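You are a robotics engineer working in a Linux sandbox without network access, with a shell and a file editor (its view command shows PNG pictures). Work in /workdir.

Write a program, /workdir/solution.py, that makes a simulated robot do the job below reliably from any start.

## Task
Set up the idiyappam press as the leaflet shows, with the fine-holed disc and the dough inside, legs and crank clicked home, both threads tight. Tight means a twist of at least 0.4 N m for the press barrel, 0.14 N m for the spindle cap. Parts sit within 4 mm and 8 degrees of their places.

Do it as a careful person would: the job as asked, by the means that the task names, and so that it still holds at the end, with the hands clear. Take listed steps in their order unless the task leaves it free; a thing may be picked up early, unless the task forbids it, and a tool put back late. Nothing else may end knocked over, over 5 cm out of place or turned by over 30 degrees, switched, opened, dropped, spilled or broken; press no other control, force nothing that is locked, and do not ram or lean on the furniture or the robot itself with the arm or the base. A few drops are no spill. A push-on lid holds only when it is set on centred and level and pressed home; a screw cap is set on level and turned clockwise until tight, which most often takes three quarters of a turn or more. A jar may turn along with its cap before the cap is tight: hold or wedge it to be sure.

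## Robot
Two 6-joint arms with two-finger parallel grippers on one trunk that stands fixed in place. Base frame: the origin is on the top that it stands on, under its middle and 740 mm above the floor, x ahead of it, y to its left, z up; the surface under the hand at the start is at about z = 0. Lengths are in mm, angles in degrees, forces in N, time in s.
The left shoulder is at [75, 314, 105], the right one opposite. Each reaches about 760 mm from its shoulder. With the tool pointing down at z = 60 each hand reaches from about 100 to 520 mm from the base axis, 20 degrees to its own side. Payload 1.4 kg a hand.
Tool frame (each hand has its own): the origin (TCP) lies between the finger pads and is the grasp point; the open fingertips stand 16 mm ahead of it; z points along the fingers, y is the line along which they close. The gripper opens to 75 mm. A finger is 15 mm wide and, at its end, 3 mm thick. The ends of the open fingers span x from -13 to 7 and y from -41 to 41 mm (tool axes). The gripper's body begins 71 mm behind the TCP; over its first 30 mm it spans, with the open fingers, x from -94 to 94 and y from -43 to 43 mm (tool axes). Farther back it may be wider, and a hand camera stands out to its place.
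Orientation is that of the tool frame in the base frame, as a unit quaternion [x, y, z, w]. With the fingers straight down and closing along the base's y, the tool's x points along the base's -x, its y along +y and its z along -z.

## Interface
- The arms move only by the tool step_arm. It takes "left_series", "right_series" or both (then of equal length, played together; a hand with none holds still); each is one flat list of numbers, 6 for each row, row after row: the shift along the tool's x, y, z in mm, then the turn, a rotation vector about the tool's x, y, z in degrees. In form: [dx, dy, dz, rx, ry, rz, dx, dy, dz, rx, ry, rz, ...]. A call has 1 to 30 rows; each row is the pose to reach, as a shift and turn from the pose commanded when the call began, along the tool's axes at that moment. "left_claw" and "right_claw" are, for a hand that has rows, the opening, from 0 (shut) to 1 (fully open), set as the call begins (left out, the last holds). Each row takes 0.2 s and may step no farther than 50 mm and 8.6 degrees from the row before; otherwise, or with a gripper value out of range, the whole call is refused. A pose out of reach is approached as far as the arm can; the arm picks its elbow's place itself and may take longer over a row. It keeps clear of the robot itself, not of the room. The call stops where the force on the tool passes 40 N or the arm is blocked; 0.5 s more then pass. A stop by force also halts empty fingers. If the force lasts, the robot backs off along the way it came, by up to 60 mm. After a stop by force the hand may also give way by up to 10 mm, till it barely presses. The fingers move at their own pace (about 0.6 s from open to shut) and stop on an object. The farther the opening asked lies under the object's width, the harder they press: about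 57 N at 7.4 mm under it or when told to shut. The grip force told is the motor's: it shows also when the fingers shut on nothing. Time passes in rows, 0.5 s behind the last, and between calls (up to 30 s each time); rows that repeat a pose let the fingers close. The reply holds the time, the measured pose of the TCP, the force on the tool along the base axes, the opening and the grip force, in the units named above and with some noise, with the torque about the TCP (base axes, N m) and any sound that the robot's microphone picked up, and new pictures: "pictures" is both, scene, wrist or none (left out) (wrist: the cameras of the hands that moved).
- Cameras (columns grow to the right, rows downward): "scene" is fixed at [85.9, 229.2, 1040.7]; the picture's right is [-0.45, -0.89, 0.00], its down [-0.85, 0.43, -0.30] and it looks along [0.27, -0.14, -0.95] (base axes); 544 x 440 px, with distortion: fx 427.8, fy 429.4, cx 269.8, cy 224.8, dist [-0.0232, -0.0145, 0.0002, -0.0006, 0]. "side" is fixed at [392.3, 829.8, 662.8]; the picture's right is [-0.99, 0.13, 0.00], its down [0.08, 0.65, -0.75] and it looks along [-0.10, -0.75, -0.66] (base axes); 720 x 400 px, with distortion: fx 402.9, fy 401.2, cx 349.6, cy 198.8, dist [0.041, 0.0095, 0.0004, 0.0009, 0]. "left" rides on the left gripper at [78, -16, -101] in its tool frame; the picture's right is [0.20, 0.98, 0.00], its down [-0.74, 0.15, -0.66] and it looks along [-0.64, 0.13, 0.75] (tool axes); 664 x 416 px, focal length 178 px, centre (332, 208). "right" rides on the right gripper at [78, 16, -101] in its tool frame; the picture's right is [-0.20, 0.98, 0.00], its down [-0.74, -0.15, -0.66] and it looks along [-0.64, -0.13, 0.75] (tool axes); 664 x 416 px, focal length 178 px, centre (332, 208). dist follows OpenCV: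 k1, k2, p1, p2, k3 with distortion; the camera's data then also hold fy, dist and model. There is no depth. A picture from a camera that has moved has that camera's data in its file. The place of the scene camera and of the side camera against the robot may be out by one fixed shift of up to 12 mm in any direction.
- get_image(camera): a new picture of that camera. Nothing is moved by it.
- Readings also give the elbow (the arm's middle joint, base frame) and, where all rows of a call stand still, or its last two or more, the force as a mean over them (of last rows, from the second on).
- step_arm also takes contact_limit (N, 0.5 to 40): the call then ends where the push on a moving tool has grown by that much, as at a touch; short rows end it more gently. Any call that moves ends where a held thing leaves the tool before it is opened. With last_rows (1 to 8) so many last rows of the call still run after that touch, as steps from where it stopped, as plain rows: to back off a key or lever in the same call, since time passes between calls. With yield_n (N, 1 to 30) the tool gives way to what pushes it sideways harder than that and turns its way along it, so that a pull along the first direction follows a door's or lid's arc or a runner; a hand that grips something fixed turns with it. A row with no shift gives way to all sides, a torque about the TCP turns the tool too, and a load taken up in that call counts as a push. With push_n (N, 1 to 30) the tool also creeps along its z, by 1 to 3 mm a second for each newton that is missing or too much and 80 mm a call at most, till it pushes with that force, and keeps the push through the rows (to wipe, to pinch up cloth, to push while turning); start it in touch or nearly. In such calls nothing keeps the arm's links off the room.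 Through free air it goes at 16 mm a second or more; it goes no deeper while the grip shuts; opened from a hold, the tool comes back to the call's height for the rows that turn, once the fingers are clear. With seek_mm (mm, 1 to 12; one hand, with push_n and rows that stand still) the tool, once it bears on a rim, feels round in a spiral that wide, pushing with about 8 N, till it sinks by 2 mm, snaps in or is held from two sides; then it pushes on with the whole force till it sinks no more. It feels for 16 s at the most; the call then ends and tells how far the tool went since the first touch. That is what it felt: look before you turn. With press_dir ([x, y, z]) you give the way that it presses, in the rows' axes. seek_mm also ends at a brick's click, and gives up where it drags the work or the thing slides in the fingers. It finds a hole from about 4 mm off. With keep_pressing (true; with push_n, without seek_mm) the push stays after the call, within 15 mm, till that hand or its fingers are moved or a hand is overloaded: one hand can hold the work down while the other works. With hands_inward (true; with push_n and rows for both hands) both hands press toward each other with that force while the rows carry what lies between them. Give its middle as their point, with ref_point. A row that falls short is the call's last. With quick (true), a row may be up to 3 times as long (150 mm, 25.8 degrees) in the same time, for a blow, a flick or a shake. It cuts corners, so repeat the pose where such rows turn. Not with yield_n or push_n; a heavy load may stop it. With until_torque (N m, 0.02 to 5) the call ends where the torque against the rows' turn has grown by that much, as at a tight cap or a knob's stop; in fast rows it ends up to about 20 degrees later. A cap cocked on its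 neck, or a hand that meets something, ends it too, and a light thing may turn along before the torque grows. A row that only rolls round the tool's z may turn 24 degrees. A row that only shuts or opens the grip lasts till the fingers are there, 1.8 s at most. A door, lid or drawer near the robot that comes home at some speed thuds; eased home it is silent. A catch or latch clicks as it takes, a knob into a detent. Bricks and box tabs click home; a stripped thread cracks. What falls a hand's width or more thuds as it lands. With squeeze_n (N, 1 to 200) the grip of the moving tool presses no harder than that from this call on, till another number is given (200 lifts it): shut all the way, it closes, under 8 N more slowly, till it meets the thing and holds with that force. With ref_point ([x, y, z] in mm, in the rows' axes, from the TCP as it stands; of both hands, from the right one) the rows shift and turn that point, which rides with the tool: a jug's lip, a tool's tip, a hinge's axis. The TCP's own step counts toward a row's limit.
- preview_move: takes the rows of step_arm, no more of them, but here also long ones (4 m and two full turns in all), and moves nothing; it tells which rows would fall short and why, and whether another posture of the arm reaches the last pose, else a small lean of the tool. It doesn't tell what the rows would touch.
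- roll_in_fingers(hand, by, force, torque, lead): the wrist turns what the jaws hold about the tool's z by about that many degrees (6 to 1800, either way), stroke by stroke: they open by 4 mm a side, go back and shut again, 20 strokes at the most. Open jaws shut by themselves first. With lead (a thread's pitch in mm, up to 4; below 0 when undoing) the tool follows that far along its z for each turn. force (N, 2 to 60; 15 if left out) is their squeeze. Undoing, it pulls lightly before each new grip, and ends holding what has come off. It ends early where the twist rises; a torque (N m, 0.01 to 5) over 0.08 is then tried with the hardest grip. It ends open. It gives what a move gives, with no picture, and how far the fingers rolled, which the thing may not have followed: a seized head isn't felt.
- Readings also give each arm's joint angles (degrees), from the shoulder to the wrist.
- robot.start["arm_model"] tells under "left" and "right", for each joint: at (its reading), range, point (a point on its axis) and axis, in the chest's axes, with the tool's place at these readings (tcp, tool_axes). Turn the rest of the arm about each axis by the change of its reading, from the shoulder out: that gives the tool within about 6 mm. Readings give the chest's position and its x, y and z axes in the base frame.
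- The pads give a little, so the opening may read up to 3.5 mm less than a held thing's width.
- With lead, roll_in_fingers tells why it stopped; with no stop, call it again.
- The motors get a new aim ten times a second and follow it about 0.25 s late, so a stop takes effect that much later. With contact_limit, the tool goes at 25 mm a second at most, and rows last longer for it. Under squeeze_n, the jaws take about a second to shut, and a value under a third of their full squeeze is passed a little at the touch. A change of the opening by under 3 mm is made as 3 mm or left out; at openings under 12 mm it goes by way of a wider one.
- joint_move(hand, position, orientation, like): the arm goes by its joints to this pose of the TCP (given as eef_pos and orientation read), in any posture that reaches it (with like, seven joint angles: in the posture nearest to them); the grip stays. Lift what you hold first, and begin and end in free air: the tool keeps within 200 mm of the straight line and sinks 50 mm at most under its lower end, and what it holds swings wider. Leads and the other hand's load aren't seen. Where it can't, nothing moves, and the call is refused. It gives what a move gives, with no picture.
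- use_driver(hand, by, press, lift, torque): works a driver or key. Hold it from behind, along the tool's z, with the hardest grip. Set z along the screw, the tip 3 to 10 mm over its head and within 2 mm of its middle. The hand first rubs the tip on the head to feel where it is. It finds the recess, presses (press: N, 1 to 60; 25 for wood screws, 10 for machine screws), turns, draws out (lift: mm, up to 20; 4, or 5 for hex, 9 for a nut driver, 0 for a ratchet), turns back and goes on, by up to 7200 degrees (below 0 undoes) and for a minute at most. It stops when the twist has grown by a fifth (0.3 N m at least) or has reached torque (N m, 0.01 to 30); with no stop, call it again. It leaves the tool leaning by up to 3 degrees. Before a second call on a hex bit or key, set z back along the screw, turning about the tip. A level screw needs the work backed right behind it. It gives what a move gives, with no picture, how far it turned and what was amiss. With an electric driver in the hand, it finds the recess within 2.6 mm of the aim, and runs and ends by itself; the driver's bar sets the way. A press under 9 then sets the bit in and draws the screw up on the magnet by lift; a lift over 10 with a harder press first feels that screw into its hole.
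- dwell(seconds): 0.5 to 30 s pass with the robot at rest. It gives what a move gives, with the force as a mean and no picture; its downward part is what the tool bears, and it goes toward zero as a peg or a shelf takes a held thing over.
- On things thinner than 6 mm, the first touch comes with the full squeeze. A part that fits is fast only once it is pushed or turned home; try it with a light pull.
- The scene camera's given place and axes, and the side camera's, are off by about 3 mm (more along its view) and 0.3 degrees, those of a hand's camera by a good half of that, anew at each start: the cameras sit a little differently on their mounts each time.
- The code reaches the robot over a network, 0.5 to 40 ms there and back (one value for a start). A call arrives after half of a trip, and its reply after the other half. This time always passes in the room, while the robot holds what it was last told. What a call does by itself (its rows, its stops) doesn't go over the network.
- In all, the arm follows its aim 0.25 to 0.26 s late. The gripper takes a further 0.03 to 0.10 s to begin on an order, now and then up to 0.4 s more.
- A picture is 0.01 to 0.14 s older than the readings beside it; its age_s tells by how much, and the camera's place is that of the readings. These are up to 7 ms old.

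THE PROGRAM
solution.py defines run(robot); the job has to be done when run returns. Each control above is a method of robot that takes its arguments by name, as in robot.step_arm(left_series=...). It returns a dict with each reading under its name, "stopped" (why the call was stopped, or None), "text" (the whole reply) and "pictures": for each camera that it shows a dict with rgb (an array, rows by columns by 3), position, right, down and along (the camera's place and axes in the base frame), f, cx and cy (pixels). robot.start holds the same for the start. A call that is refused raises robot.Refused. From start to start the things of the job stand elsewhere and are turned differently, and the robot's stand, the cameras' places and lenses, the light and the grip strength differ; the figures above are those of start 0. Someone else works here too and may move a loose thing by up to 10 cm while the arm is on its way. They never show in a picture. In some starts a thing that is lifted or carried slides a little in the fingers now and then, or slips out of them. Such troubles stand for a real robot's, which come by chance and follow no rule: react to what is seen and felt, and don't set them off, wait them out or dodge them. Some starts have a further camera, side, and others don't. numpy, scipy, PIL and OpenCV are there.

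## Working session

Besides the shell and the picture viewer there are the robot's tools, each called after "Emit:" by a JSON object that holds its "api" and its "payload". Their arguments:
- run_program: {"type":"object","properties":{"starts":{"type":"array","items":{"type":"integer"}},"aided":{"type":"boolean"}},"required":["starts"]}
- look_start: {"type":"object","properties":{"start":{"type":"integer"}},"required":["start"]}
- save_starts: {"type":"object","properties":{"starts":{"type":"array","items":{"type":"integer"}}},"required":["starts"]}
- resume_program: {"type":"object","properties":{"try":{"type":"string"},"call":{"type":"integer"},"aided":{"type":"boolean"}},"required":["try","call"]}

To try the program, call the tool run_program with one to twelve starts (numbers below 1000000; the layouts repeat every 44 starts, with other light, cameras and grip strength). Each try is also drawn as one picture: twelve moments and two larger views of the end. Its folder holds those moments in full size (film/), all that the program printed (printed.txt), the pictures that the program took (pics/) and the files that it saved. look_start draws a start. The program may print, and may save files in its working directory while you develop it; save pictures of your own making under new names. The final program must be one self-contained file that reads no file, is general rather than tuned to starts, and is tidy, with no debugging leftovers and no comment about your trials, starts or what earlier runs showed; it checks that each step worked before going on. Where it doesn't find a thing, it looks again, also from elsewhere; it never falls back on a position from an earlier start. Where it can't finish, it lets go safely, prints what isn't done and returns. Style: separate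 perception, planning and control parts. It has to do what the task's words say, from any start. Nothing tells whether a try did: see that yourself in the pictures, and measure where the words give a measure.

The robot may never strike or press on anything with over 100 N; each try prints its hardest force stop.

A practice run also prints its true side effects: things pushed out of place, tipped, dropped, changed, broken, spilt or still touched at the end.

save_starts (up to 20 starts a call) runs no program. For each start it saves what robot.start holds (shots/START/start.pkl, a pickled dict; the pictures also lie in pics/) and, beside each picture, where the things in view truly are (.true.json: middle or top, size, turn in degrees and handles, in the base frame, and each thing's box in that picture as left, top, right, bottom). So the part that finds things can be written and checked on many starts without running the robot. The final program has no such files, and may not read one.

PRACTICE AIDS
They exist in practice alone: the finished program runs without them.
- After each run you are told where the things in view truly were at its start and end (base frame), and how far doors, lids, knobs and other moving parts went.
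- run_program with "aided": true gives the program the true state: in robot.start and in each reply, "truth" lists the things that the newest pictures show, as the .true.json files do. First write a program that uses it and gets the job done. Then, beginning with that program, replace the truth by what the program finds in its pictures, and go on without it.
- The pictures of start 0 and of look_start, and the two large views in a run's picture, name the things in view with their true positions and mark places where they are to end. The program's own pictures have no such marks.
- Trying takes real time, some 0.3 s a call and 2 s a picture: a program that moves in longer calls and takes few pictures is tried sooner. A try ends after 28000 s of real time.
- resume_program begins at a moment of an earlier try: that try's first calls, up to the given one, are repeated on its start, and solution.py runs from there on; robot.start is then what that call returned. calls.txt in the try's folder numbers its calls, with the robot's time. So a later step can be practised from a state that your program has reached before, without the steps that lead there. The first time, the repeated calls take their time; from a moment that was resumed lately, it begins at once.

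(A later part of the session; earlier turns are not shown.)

```bash
cd /workdir; cat src/s70_control.py
```

```text
# ======================================================================================
# Control
# ======================================================================================

class Stopped(Setback):
    """A move was refused, or ended before its last row."""


class Arm:
    """One arm: the aim given to its motors, their readings, and the true pose of its tool."""

    OPENING = 75.0
    STIFFNESS = np.radians([80.0, 80.0, 80.0, 10.0, 10.0, 10.0])    # N m for each degree of lag
    FRICTION = np.array([0.24, 0.31, 0.43, 0.34, 0.3, 0.25])        # degrees of lag lost to friction
    ELBOW_STEP = 4.0                                                # degrees in a row, at the most
    STRETCHED = -40.0                                               # elbow angle of an arm that settles slowly
    LOADED = np.array([0.0, 0.05, 0.0, 0.0, 0.0, 0.0])              # and more for each N m borne

    def __init__(self, body, name):
        self.body, self.name = body, name
        self.sign = 1 if name == "right" else -1
        self.kinematics = Kinematics((60, -300 * self.sign, 105))
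        start = body.robot.start
        self.read(start)
        self.aim = self.joints.copy()
        self.rig = Rig(inverse(self.kinematics.tool(self.joints)) @ camera_pose(start["pictures"][name]),
                       self.kinematics)
        self.held, self.grip = None, None  # the part in the fingers, and its pose in the tool's frame
        self.taken = None                  # that pose as it was at first
        self.how, self.source = None, None    # its handling, and the pose that it was taken from
        self.adrift = True                 # whether the robot's aim may differ from the one kept here
        self.shut, self.squeeze = False, 200.0
        self.trim = np.zeros(6)            # joint errors that the last picture showed
        self.learnt = np.zeros((2, 6))     # further lag met in each way of each joint

    @property
    def load(self):
        return HANDLING[self.held.kind].mass if self.held else 0.0

    def read(self, reply):
        """Takes in a reply; the joint angles are sharpened by the reading of the tool's pose."""
        def value(key):
            return np.array(reply[f"{self.name}_{key}"], float)

        angles = value("joint angles")[[0, 1, 3, 4, 5, 6]] - (0, 0, 90, 0, 90, 0)
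        angles *= (self.sign, 1, 1, 1, self.sign, self.sign)
        tool = self.kinematics.tool(angles)
        miss = np.r_[value("eef_pos") - tool[:3, 3],
                     rotvec(Rotation.from_quat(value("orientation")).as_matrix() @ tool[:3, :3].T)]
        weight = np.repeat([0.4, 0.8], 3)
        rows = self.kinematics.jacobian(angles, tool[:3, 3]) * weight[:, None]
        self.joints = angles + np.linalg.solve(rows.T @ rows + np.eye(6), rows.T @ (miss * weight))
        self.gap, self.force, self.torque = float(value("finger_gap")), value("contact_force"), value("torque")

    def drag(self):
        """The way in which each motor pulls its link, from -1 to 1."""
        return np.tanh((self.aim - self.joints - self.lead(self.joints)) / 0.1)

    def links(self):
        """Joint angles as the links stand, before the rig's constant errors."""
        return self.joints + self.rig.bend(self.joints, self.drag(), self.load)

    @property
    def tool(self):
        return self.rig.chain(self.links() + self.trim)[2]

    def foot_height(self):
        """How high the foot of the held part is."""
        return (self.tool @ self.grip)[2, 3]

    def motors(self, tool):
        """Motor angles that bring the tool to a true pose."""
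        q = self.kinematics.joints(inverse(self.rig.foot()) @ tool) - self.rig.errors[:6] - self.trim
        return q - self.rig.bend(q, 0.0, self.load)

    def rows(self, aims):
        back = inverse(self.kinematics.tool(self.aim))
        steps = [back @ self.kinematics.tool(q) for q in aims]
        return [float(x) for step in steps for x in (*step[:3, 3], *rotvec(step))]

    def play(self, aims, gap=None, **options):
        """Sends the motors through a list of aims."""
        if gap is not None:
            self.shut = gap == 0
            options[f"{self.name}_claw"] = float(np.clip(gap / self.OPENING, 0, 1))
        aims = np.clip(aims, self.kinematics.LOW + 0.5, self.kinematics.HIGH - 0.5)
        for first in range(0, len(aims), 30):
            part = aims[first:first + 30]
            options[f"{self.name}_series"] = self.rows(part)
            reply = self.body.call("step_arm", **options)
            self.aim = part[-1]
            if "left the tool" in (reply["stopped"] or ""):
                self.held = None
            if reply["stopped"] or "out of reach" in reply["text"]:
                self.aim, self.adrift = self.joints.copy(), True
                raise Stopped(reply["stopped"] or "a pose was out of reach")

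    def set_fingers(self, gap, squeeze=200.0):
        options = {"squeeze_n": squeeze} if squeeze != self.squeeze else {}
        self.squeeze = squeeze
        self.play([self.aim] * (9 if squeeze < 60 else 5), gap, **options)

    def anchor(self):
        """In free air, makes the robot's aim and the one kept here the same."""
        tool = self.kinematics.tool(self.aim)
        self.body.call("joint_move", hand=self.name, position=tool[:3, 3].tolist(),
                       orientation=Rotation.from_matrix(tool[:3, :3]).as_quat().tolist())
        self.adrift = False

    def between(self, start, end, speed):
        """Aims from one to another, straight in the joints, no farther apart than speed (mm)."""
        tools = [self.kinematics.tool(start + (end - start) * share) for share in np.linspace(0, 1, 9)]
        steps = [inverse(a) @ b for a, b in zip(tools, tools[1:])]
        count = 8 * max(max(norm(step[:3, 3]) / speed, norm(rotvec(step)) / min(speed / 4, 7.5))
                        for step in steps)
        count = int(np.ceil(max(count, abs(end - start)[2] / self.ELBOW_STEP, 1)))
        return [start + (end - start) * (i + 1) / count for i in range(count)]

    def follow(self, corners, speed=35.0, rest=1, **options):
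        """Moves through a list of motor angles."""
        aims = [self.aim]
        for corner in corners:
            aims += self.between(aims[-1], corner, speed)
        self.play(aims[1:] + aims[-1:] * rest, **options)

    def lead(self, q, point=(0, 0, 0), force=(0, 0, 0), torque=(0, 0, 0)):
        """By how much the aim must lead the motors to bear the load and to exert a wrench."""
        points, axes, tool = self.rig.chain(q)
        weight = self.kinematics.gravity(q, self.load) - self.kinematics.gravity(q)
        push = np.cross(axes, apply(tool, point) - points) @ force / 1000
        return (push + axes @ torque - weight) / self.STIFFNESS

    def aim_for(self, tool, *wrench):
        q = self.motors(tool)
        return q + self.lead(q, *wrench)

    def go(self, tools, speed=35.0, **options):
        """Moves through a list of true poses."""
        self.follow([self.aim_for(tool) for tool in tools], speed, **options)

    def approach(self, tool, point=TIP, speed=10.0, **options):
        """A short move to a true pose that allows for friction; a point of the tool is exact.

        The wrist joints jerk when they start, so small errors of theirs are left to the arm.
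        """
        change = self.motors(tool) - self.motors(self.tool)
        spot = apply(self.kinematics.tool(self.joints), point)
        jacobian = self.kinematics.jacobian(self.joints, spot)[:3]
        left = change[3:] * (abs(change[3:]) < 0.6)
        change += np.r_[np.linalg.solve(jacobian[:, :3], jacobian[:, 3:] @ left), -left]
        moving = np.r_[norm(jacobian.T[:3]) * abs(change[:3]) > 0.3, change[3:] != 0]
        way = np.sign(change)
        goal = self.joints + change + self.rig.PLAY * (way - self.drag())
        side = (way > 0).astype(int), np.arange(6)
        friction = self.FRICTION + self.LOADED * abs(self.kinematics.gravity(goal, self.load))
        aim = goal + self.lead(goal) + way * friction + self.learnt[side]
        self.follow([np.where(moving, aim, self.aim)], speed, **options)
        if abs(goal - self.joints)[moving].max(initial=0) < 1.0:
            self.learnt[side] = (self.learnt[side] + 0.3 * moving * (goal - self.joints)).clip(-0.5, 0.5)

    def settle(self, tool, point=TIP, within=1.5):
        """Approaches a pose, and again as long as a point of the tool misses it."""
        for _ in range(4):
            self.approach(tool, point)
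            if norm(apply(self.tool, point) - apply(tool, point)) < within:
                return

    def press(self, tools, force, speed=12.0, **options):
        """Moves through true poses with a lead that presses down at the tip."""
        self.follow([self.aim_for(tool, TIP, -force * UP) for tool in tools], speed, **options)

    def rise(self, height):
        """Lifts the hand straight up, leaning it further where it would not reach otherwise."""
        tools, tool = [], self.tool
        for lift in np.linspace(0, height, 2 + int(height / 15))[1:]:
            point = apply(tool, TIP) + lift * UP
            tilt = least_tilt(self, [(point, heading_of(tool))], tilt_of(tool), 1.0)
            if tilt is not None:
                lean = polar(tilt_of(tool) - tilt, heading_of(tool) + 90)
                tools.append(turn_about(point, lean) @ shifted(tool, lift * UP))
        self.go(tools, 15.0)

    def grips(self, width):
        return abs(self.gap - width) <= min(5.0, 0.8 * width)

    def check_grip(self, kind, width):
        if not self.grips(width):
            raise Setback(f"the fingers do not hold the {kind}")

    def hold(self, part, how):
        """Notes how a part sits between the fingers that have shut on it, and lined it up."""
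        if not part.shape.period and not part.fallen:
            part.pose = part.pose @ upright((0, 0, 0), heading_of(self.tool) - yaw_of(part.pose))
        grip = inverse(self.tool) @ part.pose
        if not how.offset:
            centre, axis = apply(grip, how.height * UP), grip[:3, 2]
            grip = turn_about(centre, np.degrees(np.cross(axis, axis * (1, 0, 1)))) @ grip
            grip[1, 3] -= centre[1]
        self.held, self.how, self.grip, self.taken, self.source = part, how, grip, grip, part.pose

    def let_go(self, gap):
        self.press([self.tool], 0.0)
        self.held = None
        self.set_fingers(gap, self.squeeze)

    def view(self):
        """A new picture of the hand's camera; fitting it goes on to correct the arm's trim."""
        if self.joints[2] < self.STRETCHED:
            self.play([self.aim] * 4)
        view = View(self.body.picture(self.name), self.rig, self.links(), gripper_hulls(self.gap, grown=2))
        view.jitter = self.trim = self.trim.copy()
        view.update()
        return view


class Body:
    """The robot: both arms, the scene camera and the microphone."""

    def __init__(self, robot):
        self.robot, self.heard = robot, ""
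        self.arms = [Arm(self, name) for name in ("left", "right")]
        self.scene_rig = Rig(camera_pose(robot.start["pictures"]["scene"]))

    def call(self, control, **arguments):
        try:
            reply = getattr(self.robot, control)(**arguments)
        except self.robot.Refused as refusal:
            raise Stopped(f"the robot refused a move: {refusal}") from None
        for arm in self.arms:
            arm.read(reply)
        self.heard += str(reply.get("heard") or "")
        return reply

    def picture(self, camera):
        return self.robot.get_image(camera=camera)["pictures"][camera]

    def scene(self):
        return View(self.picture("scene"), self.scene_rig)
```

```bash
cd /workdir; cat src/s60_plan.py
```

```text
# ======================================================================================
# Planning: reach, free space and routes
# ======================================================================================

def tool_at(point, heading, tilt):
    """The pose of the tool that has its tip at a point."""
    turn = tool_turn(heading, tilt)
    return pose(point - turn @ TIP, turn)


def radial(arm, point):
    return bearing(point - arm.kinematics.base)


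def margin(arm, tool):
    return arm.kinematics.margin(arm.motors(tool))


def least_tilt(arm, spots, start=0.0, spare=3.0):
    """The least tilt at which the tip reaches all these points with their headings, or None."""
    for tilt in np.arange(start, 66, 2.0):
        if all(margin(arm, tool_at(point, heading, tilt)) > spare for point, heading in spots):
            return tilt
    return None


def column(centre, radius, height):
    return np.array([polar(radius, angle, z) + (*centre, 0)
                     for angle in range(0, 360, 15) for z in np.arange(0, height, 20)])


ROBOT_BODY = np.vstack([column((60, 300), 66, 180), column((60, -300), 66, 180),
                        column((-30, 0), 60, 500)])


class Space:
    """What stands in the way of a hand: things, the robot's body, the table, the leaflet behind."""

    BACK_SLOPE = 0.6

    def __init__(self, things, back, floor=0.0, misses=()):
        self.points = np.vstack([ROBOT_BODY] + [thing.skin() for thing in things])
        self.back, self.floor, self.misses = back, floor, misses

    @classmethod
    def around(cls, bench, *left_out):
        return cls(bench.obstacles(*left_out), bench.extent(0)[1, 0], misses=bench.misses)

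    def plus(self, thing):
        space = copy.copy(self)
        space.points = np.vstack([self.points, thing.skin()])
        return space

    def missed(self, tool):
        """How often the fingers have shut on nothing in much the same pose."""
        return sum(norm(tool[:3, 3] - miss[:3, 3]) < 15 and abs(tool[:3, 1] @ miss[:3, 1]) > 0.9
                   for miss in self.misses)

    def clearance(self, tool, hulls, above=-np.inf):
        """Least distance of hulls on the tool from what is in the way above a height."""
        points = self.points[(norm(self.points - tool[:3, 3]) < 230) & (self.points[:, 2] > above)]
        least = 100.0
        for hull, frame in hulls:
            frame = tool @ frame
            x, _, z = apply(frame, hull.corners).T
            least = min(least, (self.back + self.BACK_SLOPE * z - x).min())
            if self.floor > above:
                least = min(least, z.min() - self.floor)
            near = points[norm(points - apply(frame, hull.centre)) < hull.radius + least]
            if len(near):
                least = min(least, hull.distance(apply(inverse(frame), near)).min())
        return least


def hand_hulls(gap):
    return gripper_hulls(gap) + [(CAMERA_STALK, np.eye(4))]


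def raised(arm, q, height, back):
    """Motor angles with the tip at a height at the least, and drawn back toward the arm's foot."""
    tool = arm.rig.chain(q)[2]
    point = apply(tool, TIP)
    point[2] = max(point[2], height)
    point -= polar(back, radial(arm, point))
    tilt = least_tilt(arm, [(point, heading_of(tool))], tilt_of(tool), 1.0)
    return None if tilt is None else arm.motors(tool_at(point, heading_of(tool), tilt))


def route(arm, space, hulls, start, end):
    """Corners of a short way through the joints that keeps clear, the more so the farther out."""
    def tool(q):
        return arm.rig.chain(q)[2]

    ends = [(tool(q)[:3, 3], space.clearance(tool(q), hulls)) for q in (start, end)]

    def lack(corners):
        worst = 0.0
        for a, b in zip(corners, corners[1:]):
            for share in np.linspace(0, 1, 2 + int(abs(b - a).max() / 2.5))[1:]:
                here = tool(a + (b - a) * share)
                need = min(32.0, *(room + 0.25 * norm(here[:3, 3] - at) for at, room in ends))
                worst = max(worst, need - space.clearance(here, hulls))
                if worst > best[0]:
                    return worst
        return worst

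    ways = [[start, end]]
    for height, back in itertools.product(range(100, 380, 40), (0, 110)):
        first, last = raised(arm, start, height, 0), raised(arm, end, height, back)
        ways += [[start, *vias, end] for vias in ([first], [last], [first, last])
                 if all(via is not None for via in vias)]
    best = np.inf, None
    for corners in sorted(ways, key=lambda way: norm(np.diff(way, axis=0)).sum()):
        best = min(best, (lack(corners), corners), key=lambda entry: entry[0])
        if best[0] < 2.0:
            break
    return best[1][1:]


CLOSEST_REACH = 210.0      # from an arm's foot, at which its hand works freely


def rest_pose(arm):
    return arm.rig.chain(np.array([-78.0 * arm.sign, -10, -3, 81, 0, 0]))[2]


def survey_poses(arm, space, board, count=10):
    """Poses from which a hand sees the board and the trays, with its joints as varied as can be."""
    options = []
    for x, y, swing, (z, lean) in itertools.product((-60, 0, 60), range(-330, 331, 55), (-50, 0, 50),
                                                    ((165, 0), (230, 0), (165, 28))):
        target = np.array([board[0] + x, board[1] + y, z])
        heading = radial(arm, target) + swing
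        point = target - polar(0.45 * z + 2 * lean, heading)
        if norm((point - arm.kinematics.base)[:2]) > CLOSEST_REACH and abs(heading) < 85:
            tilt = least_tilt(arm, [(point, heading)], lean, 5.0)
            tool = tool_at(point, heading, tilt or 0.0)
            if (tilt is not None and tilt < 31 and arm.motors(tool)[2] > -52
                    and space.clearance(tool, hand_hulls(75)) > 28):
                options.append(tool)
    angles = np.array([arm.motors(tool) for tool in options]) * (1, 1, 0.7, 2, 1.5, 0.5)
    chosen = [min(range(len(options)), key=lambda i: norm(options[i][:2, 3] - board[:2] + (70, 0)))]
    while len(chosen) < count:
        chosen.append(norm(angles[:, None] - angles[chosen]).min(1).argmax())
    return [options[i] for i in sorted(chosen, key=lambda i: arm.sign * angles[i, 0])]


HOVER = 45.0               # over a part before it is taken
ABOVE_ENTRY = 15.0         # over the press before a part goes in
STROKE = 96.0              # of the hand as it screws


@dataclass(frozen=True)
class Grasp:
    """Which arm takes a part, and how."""

    arm: object
    how: Handling
    heading: float
    tilt: float
    side: int = 1
    raised: float = 0.0        # of the tip, to keep the fingers off the table

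    def tool(self, foot, turned=0.0):
        """The tool's pose when the part's foot is at a place and the part is turned by an angle."""
        how, heading = self.how, self.heading + turned
        point = foot + polar(self.side * how.offset, heading + 90, how.height)
        return (turn_about(point, polar(-self.side * how.flare, heading))
                @ tool_at(point, heading, self.tilt))

    def on(self, part, rise=0.0):
        """The tool's pose at a height over its grip on a part, however that leans."""
        height = self.how.height
        return self.tool(apply(part.pose, height * UP) + (self.raised + rise - height) * UP)


def effort(arm, space, tool, gap, rise, push=0.0):
    """How awkward it is to come down by a height to a pose and to push there; inf if impossible."""
    low, high = arm.motors(tool), arm.motors(shifted(tool, rise * UP))
    lead = arm.lead(low, TIP, -push * UP)
    spare = min(arm.kinematics.margin(q) for q in (low, high, low + lead))
    if spare < 2.5 or min(apply(tool, hull.corners)[:, 2].min() for hull in (*PALM, CAMERA_STALK)) < 12:
        return np.inf
    fingertips = apply(tool, TIP)[2] - TIP_DEPTH
    room = min(space.clearance(shifted(tool, height * UP), hand_hulls(gap), fingertips + 1)
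               for height in np.linspace(0, rise, 3))
    if room < 2:
        return np.inf
    return (2 * max(0, 12 - room) + 0.08 * abs(low[5]) + 0.4 * max(0, -40 - low[2])
            + max(0, 6 - spare) + 2 * max(0, abs(lead).max() - 15) + 25 * space.missed(tool))


def headings(arm, place):
    return radial(arm, place) + np.arange(-90, 91, 15)


def obstacles(bench, part):
    """What the hand must miss as it takes a part: all else, and the crank's own knob."""
    space = Space.around(bench, part)
    return space.plus(part) if part.kind == "crank" else space


def lift_of(bench, part):
    """How far a part has to be lifted straight up to be free."""
    return max(HOVER, bench.on_board(part) * (HANDLING[part.kind].entry + ABOVE_ENTRY - part.place[2]))


def plan_transfer(arms, bench, part, goal):
    """The best grasp for taking a part to a goal, and the angle that it is turned by on the way."""
    how, space, lift = HANDLING[part.kind], obstacles(bench, part), lift_of(bench, part)
    foot = goal[:3, 3] * (1, 1, 0) + how.let_go * UP
    rise, period = how.entry + ABOVE_ENTRY - how.let_go, part.shape.period
    shortfall = 0.0 if bench.on_stand(part) else max(TIP_DEPTH - 1.5 - how.height, 0.0)
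    best = np.inf, None, None
    for tilt, arm, side in itertools.product(range(4, 60, 3), arms, (1, -1)[:1 + bool(how.offset)]):
        if tilt >= best[0]:
            break

        @functools.cache
        def placing(heading):
            tool = Grasp(arm, how, heading, tilt, side).tool(foot)
            return effort(arm, space, tool, how.parting, rise, how.push)

        for heading in headings(arm, part.place):
            grasp = Grasp(arm, how, heading, tilt, side, shortfall)
            cost = tilt + effort(arm, space, grasp.on(part), how.opening, lift)
            if cost >= best[0]:
                continue
            ends = []
            if period:
                turn = yaw_of(goal) - yaw_of(part.pose)
                ends += [(wrap(heading + turn + k), 0) for k in np.arange(0, 360, period)]
            if part.kind != "bracket":
                ends += [(end, 10 * bool(period)) for end in headings(arm, foot)]
            for end, penalty in ends:
                if cost + penalty + placing(end) < best[0]:
                    best = cost + penalty + placing(end), grasp, wrap(end - heading)
    if best[1] is None:
        raise Setback(f"no arm can bring the {part.kind} to its place")
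    return best[1:]


def plan_regrip(arms, bench, part, push, stroke=0.0):
    """The best grasp for pushing a part of the press, or for turning it by a stroke."""
    how, space = HANDLING[part.kind], obstacles(bench, part)
    best = np.inf, None
    for tilt, arm in itertools.product(range(4, 60, 3), arms):
        if tilt >= best[0]:
            break
        for heading in headings(arm, part.place) + stroke / 2:
            grasp = Grasp(arm, how, heading, tilt)
            cost = tilt + max(effort(arm, space, grasp.tool(part.place, turned), how.opening, rise, push)
                              for turned, rise in ((0, 25), (-stroke / 2, 0), (-stroke - 12, 0)))
            best = min(best, (cost, grasp), key=lambda entry: entry[0])
    if best[1] is None:
        raise Setback(f"no arm can get hold of the {part.kind}")
    return best[1]


def fallen_grasps(arms, space, part, leans, heights):
    """Grasps of a fallen part with the fingers leaning toward its foot, the easiest first."""
    space, options = space.plus(part), []
    lowest_tip = part.skin()[:, 2].min() + TIP_DEPTH + 2.5
    for arm, lean, height, way in itertools.product(arms, leans, heights, (1, -1)):
        how = replace(HANDLING[part.kind], height=height, **FALLS[part.kind].grip)
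        heading = bearing(-way * part.pose[:3, 2])
        side = np.sign(part.pose[:3, 0] @ polar(1, heading + 90))
        shortfall = max(lowest_tip - apply(part.pose, height * UP)[2], 0)
        grasp = Grasp(arm, how, heading, way * lean, side, shortfall)
        cost = effort(arm, space, grasp.on(part), how.opening, HOVER)
        options.append((cost + 0.5 * abs(lean - leans[0]), grasp))
    return [grasp for cost, grasp in sorted(options, key=lambda entry: entry[0]) if cost < np.inf]


def set_downs(arms, bench, space, part, lean):
    """Poses with a lean in which a part may be left; a leg stands only in its hole."""
    if part.kind == "leg" and lean == 0:
        return [bench.goal("leg") @ turn for turn in yaws(360, 20)]
    roll = Rotation.from_matrix(part.pose[:3, :3]).as_euler("ZYZ", degrees=True)[2]
    spots = [spot for spot in bench.bare_spots()
             if all(norm((spot - arm.kinematics.base)[:2]) > CLOSEST_REACH for arm in arms)]
    poses = [shifted(resting(part.kind, yaw, lean, roll), spot)
             for yaw in range(0, 360, 20) for spot in spots]
    return [end for end in poses if space.clearance(end, Thing(part.kind, np.eye(4)).hulls(), 0.5) > 22]


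def plan_righting(arms, bench, part):
    """A grasp for a fallen part, and a pose to bring it to: standing, or else lying handier."""
    fall, space = FALLS[part.kind], Space.around(bench, part)
    steep = range(42, 26, -3), fall.heights[:1]
    anyhow = sorted(range(-42, 43, 6), key=abs), fall.heights
    for grips, lean in ((steep, fall.rights_itself), (anyhow, fall.lean)):
        ends = [Thing(part.kind, end) for end in set_downs(arms, bench, space, part, lean)]
        for grasp in fallen_grasps(arms, space, part, *grips)[:8]:
            hold, how = inverse(part.pose) @ grasp.on(part), grasp.how
            costs = [effort(grasp.arm, space.plus(end), end.pose @ hold, how.parting, HOVER,
                            how.push * bench.on_board(end)) for end in ends]
            for cost, end in sorted(zip(costs, ends), key=lambda entry: entry[0]):
                if cost < np.inf and (grips is steep or len(fallen_grasps(arms, space, end, *steep)) > 3):
                    return grasp, end
    raise Setback(f"no arm can stand the {part.kind} up")
```

```bash
cd /workdir; cat src/s80_job.py
```

```text
# ======================================================================================
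# The job
# ======================================================================================

ATTEMPTS = 8
HOPS = [polar(radius, angle) for radius, angle in ((0, 0), (0, 0), (1.5, 0), (1.5, 180), (1.5, 90), (1.5, 270))]


class Job:
    """Builds the press step by step, and checks each step."""

    def __init__(self, robot):
        self.body = Body(robot)
        self.arms, self.bench = self.body.arms, None
        self.out = None                    # the arm that is away from its rest
        self.tight = set()
        self.setbacks = collections.Counter()

    # ---- getting about ----

    def space(self, arm):
        return Space.around(self.bench, arm.held) if self.bench else Space([], 480, 125)

    def travel(self, arm, tool, gap=None):
        """Takes a hand through free air to a pose; the other one makes way first."""
        if self.out not in (None, arm):
            self.park()
        self.out = arm
        if arm.adrift:
            arm.anchor()
        arm.trim = np.zeros(6)
        hulls = hand_hulls(max(arm.gap, gap or 0))
        if arm.held:
            hulls += Thing(arm.held.kind, arm.grip).hulls()
        corners = route(arm, self.space(arm), hulls, arm.aim, arm.aim_for(tool))
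        arm.follow(corners, 28 if arm.held else 45, rest=2, gap=gap)

    def park(self):
        if self.out:
            self.travel(self.out, rest_pose(self.out))
            self.out = None

    # ---- looking over the table ----

    def look_round(self, arm, board, count):
        views = []
        for tool in survey_poses(arm, self.space(arm), board.place, count):
            self.travel(arm, tool, Arm.OPENING)
            views.append(arm.view())
        self.park()
        return views

    def survey(self):
        """Finds the things, and by them the errors of the cameras and the arms."""
        for arm in self.arms:
            if arm.adrift:
                arm.aim = arm.motors(shifted(arm.tool, 15 * UP))
            self.travel(arm, rest_pose(arm))
            self.out = None
        scene = self.body.scene()
        bench, views = Bench(scene), []
        for arm in self.arms:
            taken = self.look_round(arm, bench.board, 10 + self.setbacks.total())
            bench.calibrate(arm.rig, taken, scene)
            views += taken
        rigs = [scene.rig] + [arm.rig for arm in self.arms]
        bench.find_trays_again([scene, *views])
        bench.adjust([scene, *views], (4, 3, 2), rigs)
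        bench.find_kit(views)
        bench.adjust([scene, *views], (3, 2, 1.5), rigs)
        bench.note_stands()
        self.bench = bench

    def look_again(self, count):
        views = [view for arm in self.arms for view in self.look_round(arm, self.bench.board, count)]
        self.bench.take_stock(views, self.body.scene())

    # ---- taking a part ----

    def take(self, grasp, part):
        arm, how = grasp.arm, grasp.how
        lift = lift_of(self.bench, part)
        self.travel(arm, grasp.on(part, lift), how.opening)
        view = arm.view()
        self.bench.sight_part(view, part)
        self.bench.sight_neighbours(view, part)
        for height in (*np.arange(lift, 30, -15)[1:], 22, 10):
            arm.approach(grasp.on(part, height))
        self.bench.sight_part(arm.view(), part)
        arm.approach(grasp.on(part, 5))
        arm.settle(grasp.on(part))
        arm.set_fingers(0, how.squeeze)
        if not arm.grips(how.width):
            self.bench.misses.append(grasp.on(part))
            raise Setback(f"the fingers miss the {part.kind}")
        arm.hold(part, how)
        arm.rise(lift)
        arm.check_grip(part.kind, how.width)

    def put_down(self, arm, end):
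        """Brings the held part over a pose, lowers it till it touches, and lets go."""
        def tool(height):
            return shifted(end, height * UP) @ inverse(arm.grip)

        part, lift = arm.held, lift_of(self.bench, Thing(arm.held.kind, end))
        self.travel(arm, tool(lift))
        part.pose = arm.tool @ arm.grip
        self.bench.sight(arm.view(), self.bench.trays, np.zeros(6), [part])
        for height in (*np.arange(lift - 5, 6, -5), 3, 0, -2):
            arm.approach(tool(height), arm.grip[:3, 3])
            if arm.foot_height() > end[2, 3] + height + 3.5:
                break
        part.pose = end
        arm.let_go(arm.how.parting)
        arm.rise(lift)

    # ---- setting it in ----

    def aim_in(self, arm, yaw, height):
        """The tool's pose that has the held part upright over its goal, its foot at a height."""
        goal = self.bench.goal(arm.held.kind)
        if arm.held.kind == "bracket":
            yaw += wrap(yaw_of(goal) - yaw, 120)
        return upright((*goal[:2, 3], height), yaw) @ inverse(arm.grip)

    def sight_both(self, arm, doubt):
        """Refits the held part and the press in one picture; a slide is believed if it shows clearly."""
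        arm.check_grip(arm.held.kind, arm.how.width)
        view = arm.view()
        masks, view.own_hulls = view.own_hulls, gripper_hulls(arm.gap + 2)
        steady, slid = sight_held(view, arm.held.kind, arm.taken)
        view.own_hulls = masks
        quality, grip = slid if slid[0] > steady[0] + (0.02 if doubt else 0.07) else steady
        if quality < 0.25:
            raise Setback(f"the {arm.held.kind} does not show in the fingers")
        arm.grip, arm.held.pose = grip, view.tool @ grip
        self.bench.sight_press(view, [arm.held])

    def set_in(self, arm, yaw):
        part, how = arm.held, HANDLING[arm.held.kind]
        top, tool = how.entry + ABOVE_ENTRY, functools.partial(self.aim_in, arm, yaw)
        self.body.heard = ""
        self.travel(arm, tool(top))
        for attempt, hop in enumerate(HOPS):
            self.sight_both(arm, attempt % 2)
            for height in (10, 5):
                arm.approach(shifted(tool(how.entry + height), hop), arm.grip[:3, 3])
            self.sight_both(arm, attempt % 2)
            if self.lower(arm, lambda height: shifted(tool(height), hop)):
                break
            arm.rise(top - arm.foot_height())
        else:
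            raise Setback(f"the {part.kind} does not go in")
        if part.kind in CLICKING:
            self.click(arm, tool(how.home), how.push)
        part.pose = arm.tool @ arm.grip
        self.bench.seat(part)
        arm.let_go(how.parting)
        arm.rise(max(top - how.let_go, 25))
        self.bench.confirm(arm.view(), part)

    @staticmethod
    def lower(arm, tool):
        """Lowers the held part into the press, pushing where it catches; tells whether it went in."""
        how = HANDLING[arm.held.kind]
        start = how.entry + 5
        for height in np.linspace(start, how.let_go, 1 + int(np.ceil((start - how.let_go) / 6)))[1:]:
            if arm.foot_height() > height + 1.5 or height == how.let_go:
                arm.approach(tool(height), arm.grip[:3, 3])
            level = arm.foot_height()
            if level > height + 3 and how.push:
                for force in np.arange(3, min(how.push, 12) + 1, 3):
                    arm.press([tool(level - 2)], force, rest=2)
                    if arm.foot_height() < level - 2.5:
                        break
                else:
                    return level < how.entry - 5
            elif level > height + 6:
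                return False
        if how.let_go == how.home or arm.held.kind in THREADS:
            arm.press([tool(how.let_go)], min(how.push, 6), rest=2)
        return arm.foot_height() < how.let_go + (6 if arm.held.kind in CLICKING else 3)

    def click(self, arm, tool, usual):
        """Pushes harder and harder till the held part is heard to snap home."""
        with contextlib.suppress(Stopped):
            for force in (10, *np.arange(usual - 8, usual + 15, 3)):
                if "snap" not in self.body.heard and arm.force[2] < 33:
                    arm.press([tool], force, rest=2)
        if "snap" not in self.body.heard:
            raise Setback(f"the {arm.held.kind} does not click home")

    def look_inside(self, kind):
        """Looks whether a part that is nowhere else has fallen into its place in the press."""
        how, part = HANDLING[kind], Thing(kind, self.bench.goal(kind))
        above = Thing(kind, shifted(part.pose, (how.entry + ABOVE_ENTRY - how.home) * UP))
        grasp = plan_regrip(self.arms, self.bench, above, 0.0)
        self.travel(grasp.arm, grasp.tool(above.place), Arm.OPENING)
        view = grasp.arm.view()
        self.bench.sight_press(view)
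        return self.bench.find_inside(view, kind)

    def fit_part(self, kind):
        parts = [thing for thing in self.bench.loose if thing.kind == kind]
        if self.bench.missing(kind) and (kind == "leg" or not parts) and self.look_inside(kind):
            return
        if not parts:
            raise Setback(f"the {kind} is not to be found")
        part = min(parts, key=lambda thing: (not self.bench.on_board(thing), thing.place[0]))
        if part.fallen:
            self.right(part)
            return
        grasp, turn = plan_transfer(self.arms, self.bench, part, self.bench.goal(kind))
        self.take(grasp, part)
        self.set_in(grasp.arm, yaw_of(part.pose) + turn)

    def right(self, part):
        """Takes up a fallen part; unless it can go straight in, it is put down to be taken anew."""
        grasp, end = plan_righting(self.arms, self.bench, part)
        self.take(grasp, part)
        if self.bench.on_board(end):
            self.set_in(grasp.arm, yaw_of(end.pose))
        else:
            self.put_down(grasp.arm, end.pose)
            raise Setback(f"the {part.kind} had fallen over")

    # ---- screwing ----

    def screw(self, kind):
        """Turns a part clockwise, stroke by stroke, till the twist tells that it is tight."""
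        part, how, thread = self.bench.fitted(kind)[0], HANDLING[kind], THREADS[kind]
        grasp = plan_regrip(self.arms, self.bench, part, thread["push"], STROKE)
        arm = grasp.arm
        self.travel(arm, grasp.tool(part.place + 25 * UP), how.opening)
        self.bench.sight_press(arm.view())
        arm.approach(grasp.tool(part.place + 12 * UP))
        turned, free, twist, firm = 0.0, [0.12], 0.0, 0
        while turned < 1700:
            for height in (4, 1, 0):
                arm.approach(grasp.tool(part.place + height * UP))
            arm.set_fingers(0)
            arm.check_grip(kind, how.width)
            angle, start = 0.0, heading_of(arm.tool)
            while angle < STROKE + 10 * (twist > 0.13) and firm < 3:
                step = 2.0 if twist > 0.13 else 8.0 if turned + angle > 850 else 24.0
                push = thread["push"] if twist > 0.13 else 4.5
                foot = np.r_[part.place[:2], apply(arm.tool, TIP)[2] - how.height]
                arm.press([grasp.tool(foot, -a) for a in np.arange(angle + step, angle, -8)[::-1]], push, 24.0, rest=2)
                angle += step
                twist = arm.torque[2] - np.median(free)
                firm += 3 if twist > 1.2 * thread["twist"] else twist > thread["twist"]
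                if twist < 0.13:
                    free.append(arm.torque[2])
            centre = apply(arm.tool, TIP)
            arm.let_go(how.opening)
            made = wrap(start - heading_of(arm.tool))
            turned += made
            part.pose = upright((*part.place[:2], max(how.let_go - turned / 180, how.home)), yaw_of(part.pose) - made)
            if firm >= 3:
                break
            arm.go([grasp.tool(part.place + 6 * UP, -a) for a in np.linspace(angle, 0, 7)])
        else:
            raise Setback(f"the {kind} does not get tight")
        self.tight.add(kind)
        arm.rise(25)
        view, yaw = arm.view(), yaw_of(part.pose)
        self.bench.find_press([view], centre, range(0, -30, -4))
        self.bench.sight_press(view)
        part.pose = upright(part.place, yaw)
        self.bench.sight_part(view, part)

    # ---- the order of things ----

    def remaining(self):
        """The steps that are still to do, each as its name and its action."""
        if self.bench is None:
            yield "look over the table", self.survey
        for kind in HOSTS:
            names = [f"set in leg {number}" for number in (1, 2, 3)] if kind == "leg" else [f"set in the {kind}"]
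            for name in names[len(self.bench.fitted(kind)) if self.bench else 0:]:
                yield name, functools.partial(self.fit_part, kind)
            if kind in THREADS and kind not in self.tight:
                yield f"screw the {kind} tight", functools.partial(self.screw, kind)

    def withdraw(self):
        """Puts back what the working hand still holds, and takes the hand out of the way."""
        arm = self.out
        if arm and arm.held and arm.held in self.bench.loose and arm.gap > 0.4:
            arm.held.pose = arm.tool @ arm.grip
            arm.rise(lift_of(self.bench, arm.held))
            self.put_down(arm, arm.source)
        elif arm:
            arm.held = None
            if arm.shut:
                arm.let_go(arm.gap + 15)
            arm.rise(HOVER)
        self.park()

    def work(self):
        upset = False
        while step := next(self.remaining(), None):
            name, action = step
            try:
                if upset:
                    self.withdraw()
                    if self.bench:
                        self.look_again(5 + self.setbacks[name] % 4)
                else:
                    action()
                upset = False
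            except Setback as setback:
                print(f"Setback ({name}): {setback}")
                upset = True
                self.setbacks[name] += 1
                if self.setbacks[name] == ATTEMPTS:
                    return
        self.park()


def run(robot):
    job = Job(robot)
    try:
        job.work()
    except Exception as error:
        print(f"Broken off: {error!r}")
    for _ in range(3):
        with contextlib.suppress(Setback):
            job.withdraw()
    undone = [name for name, _ in job.remaining()]
    print("Not done: " + ", ".join(undone) if undone else "The press is set up.")
```

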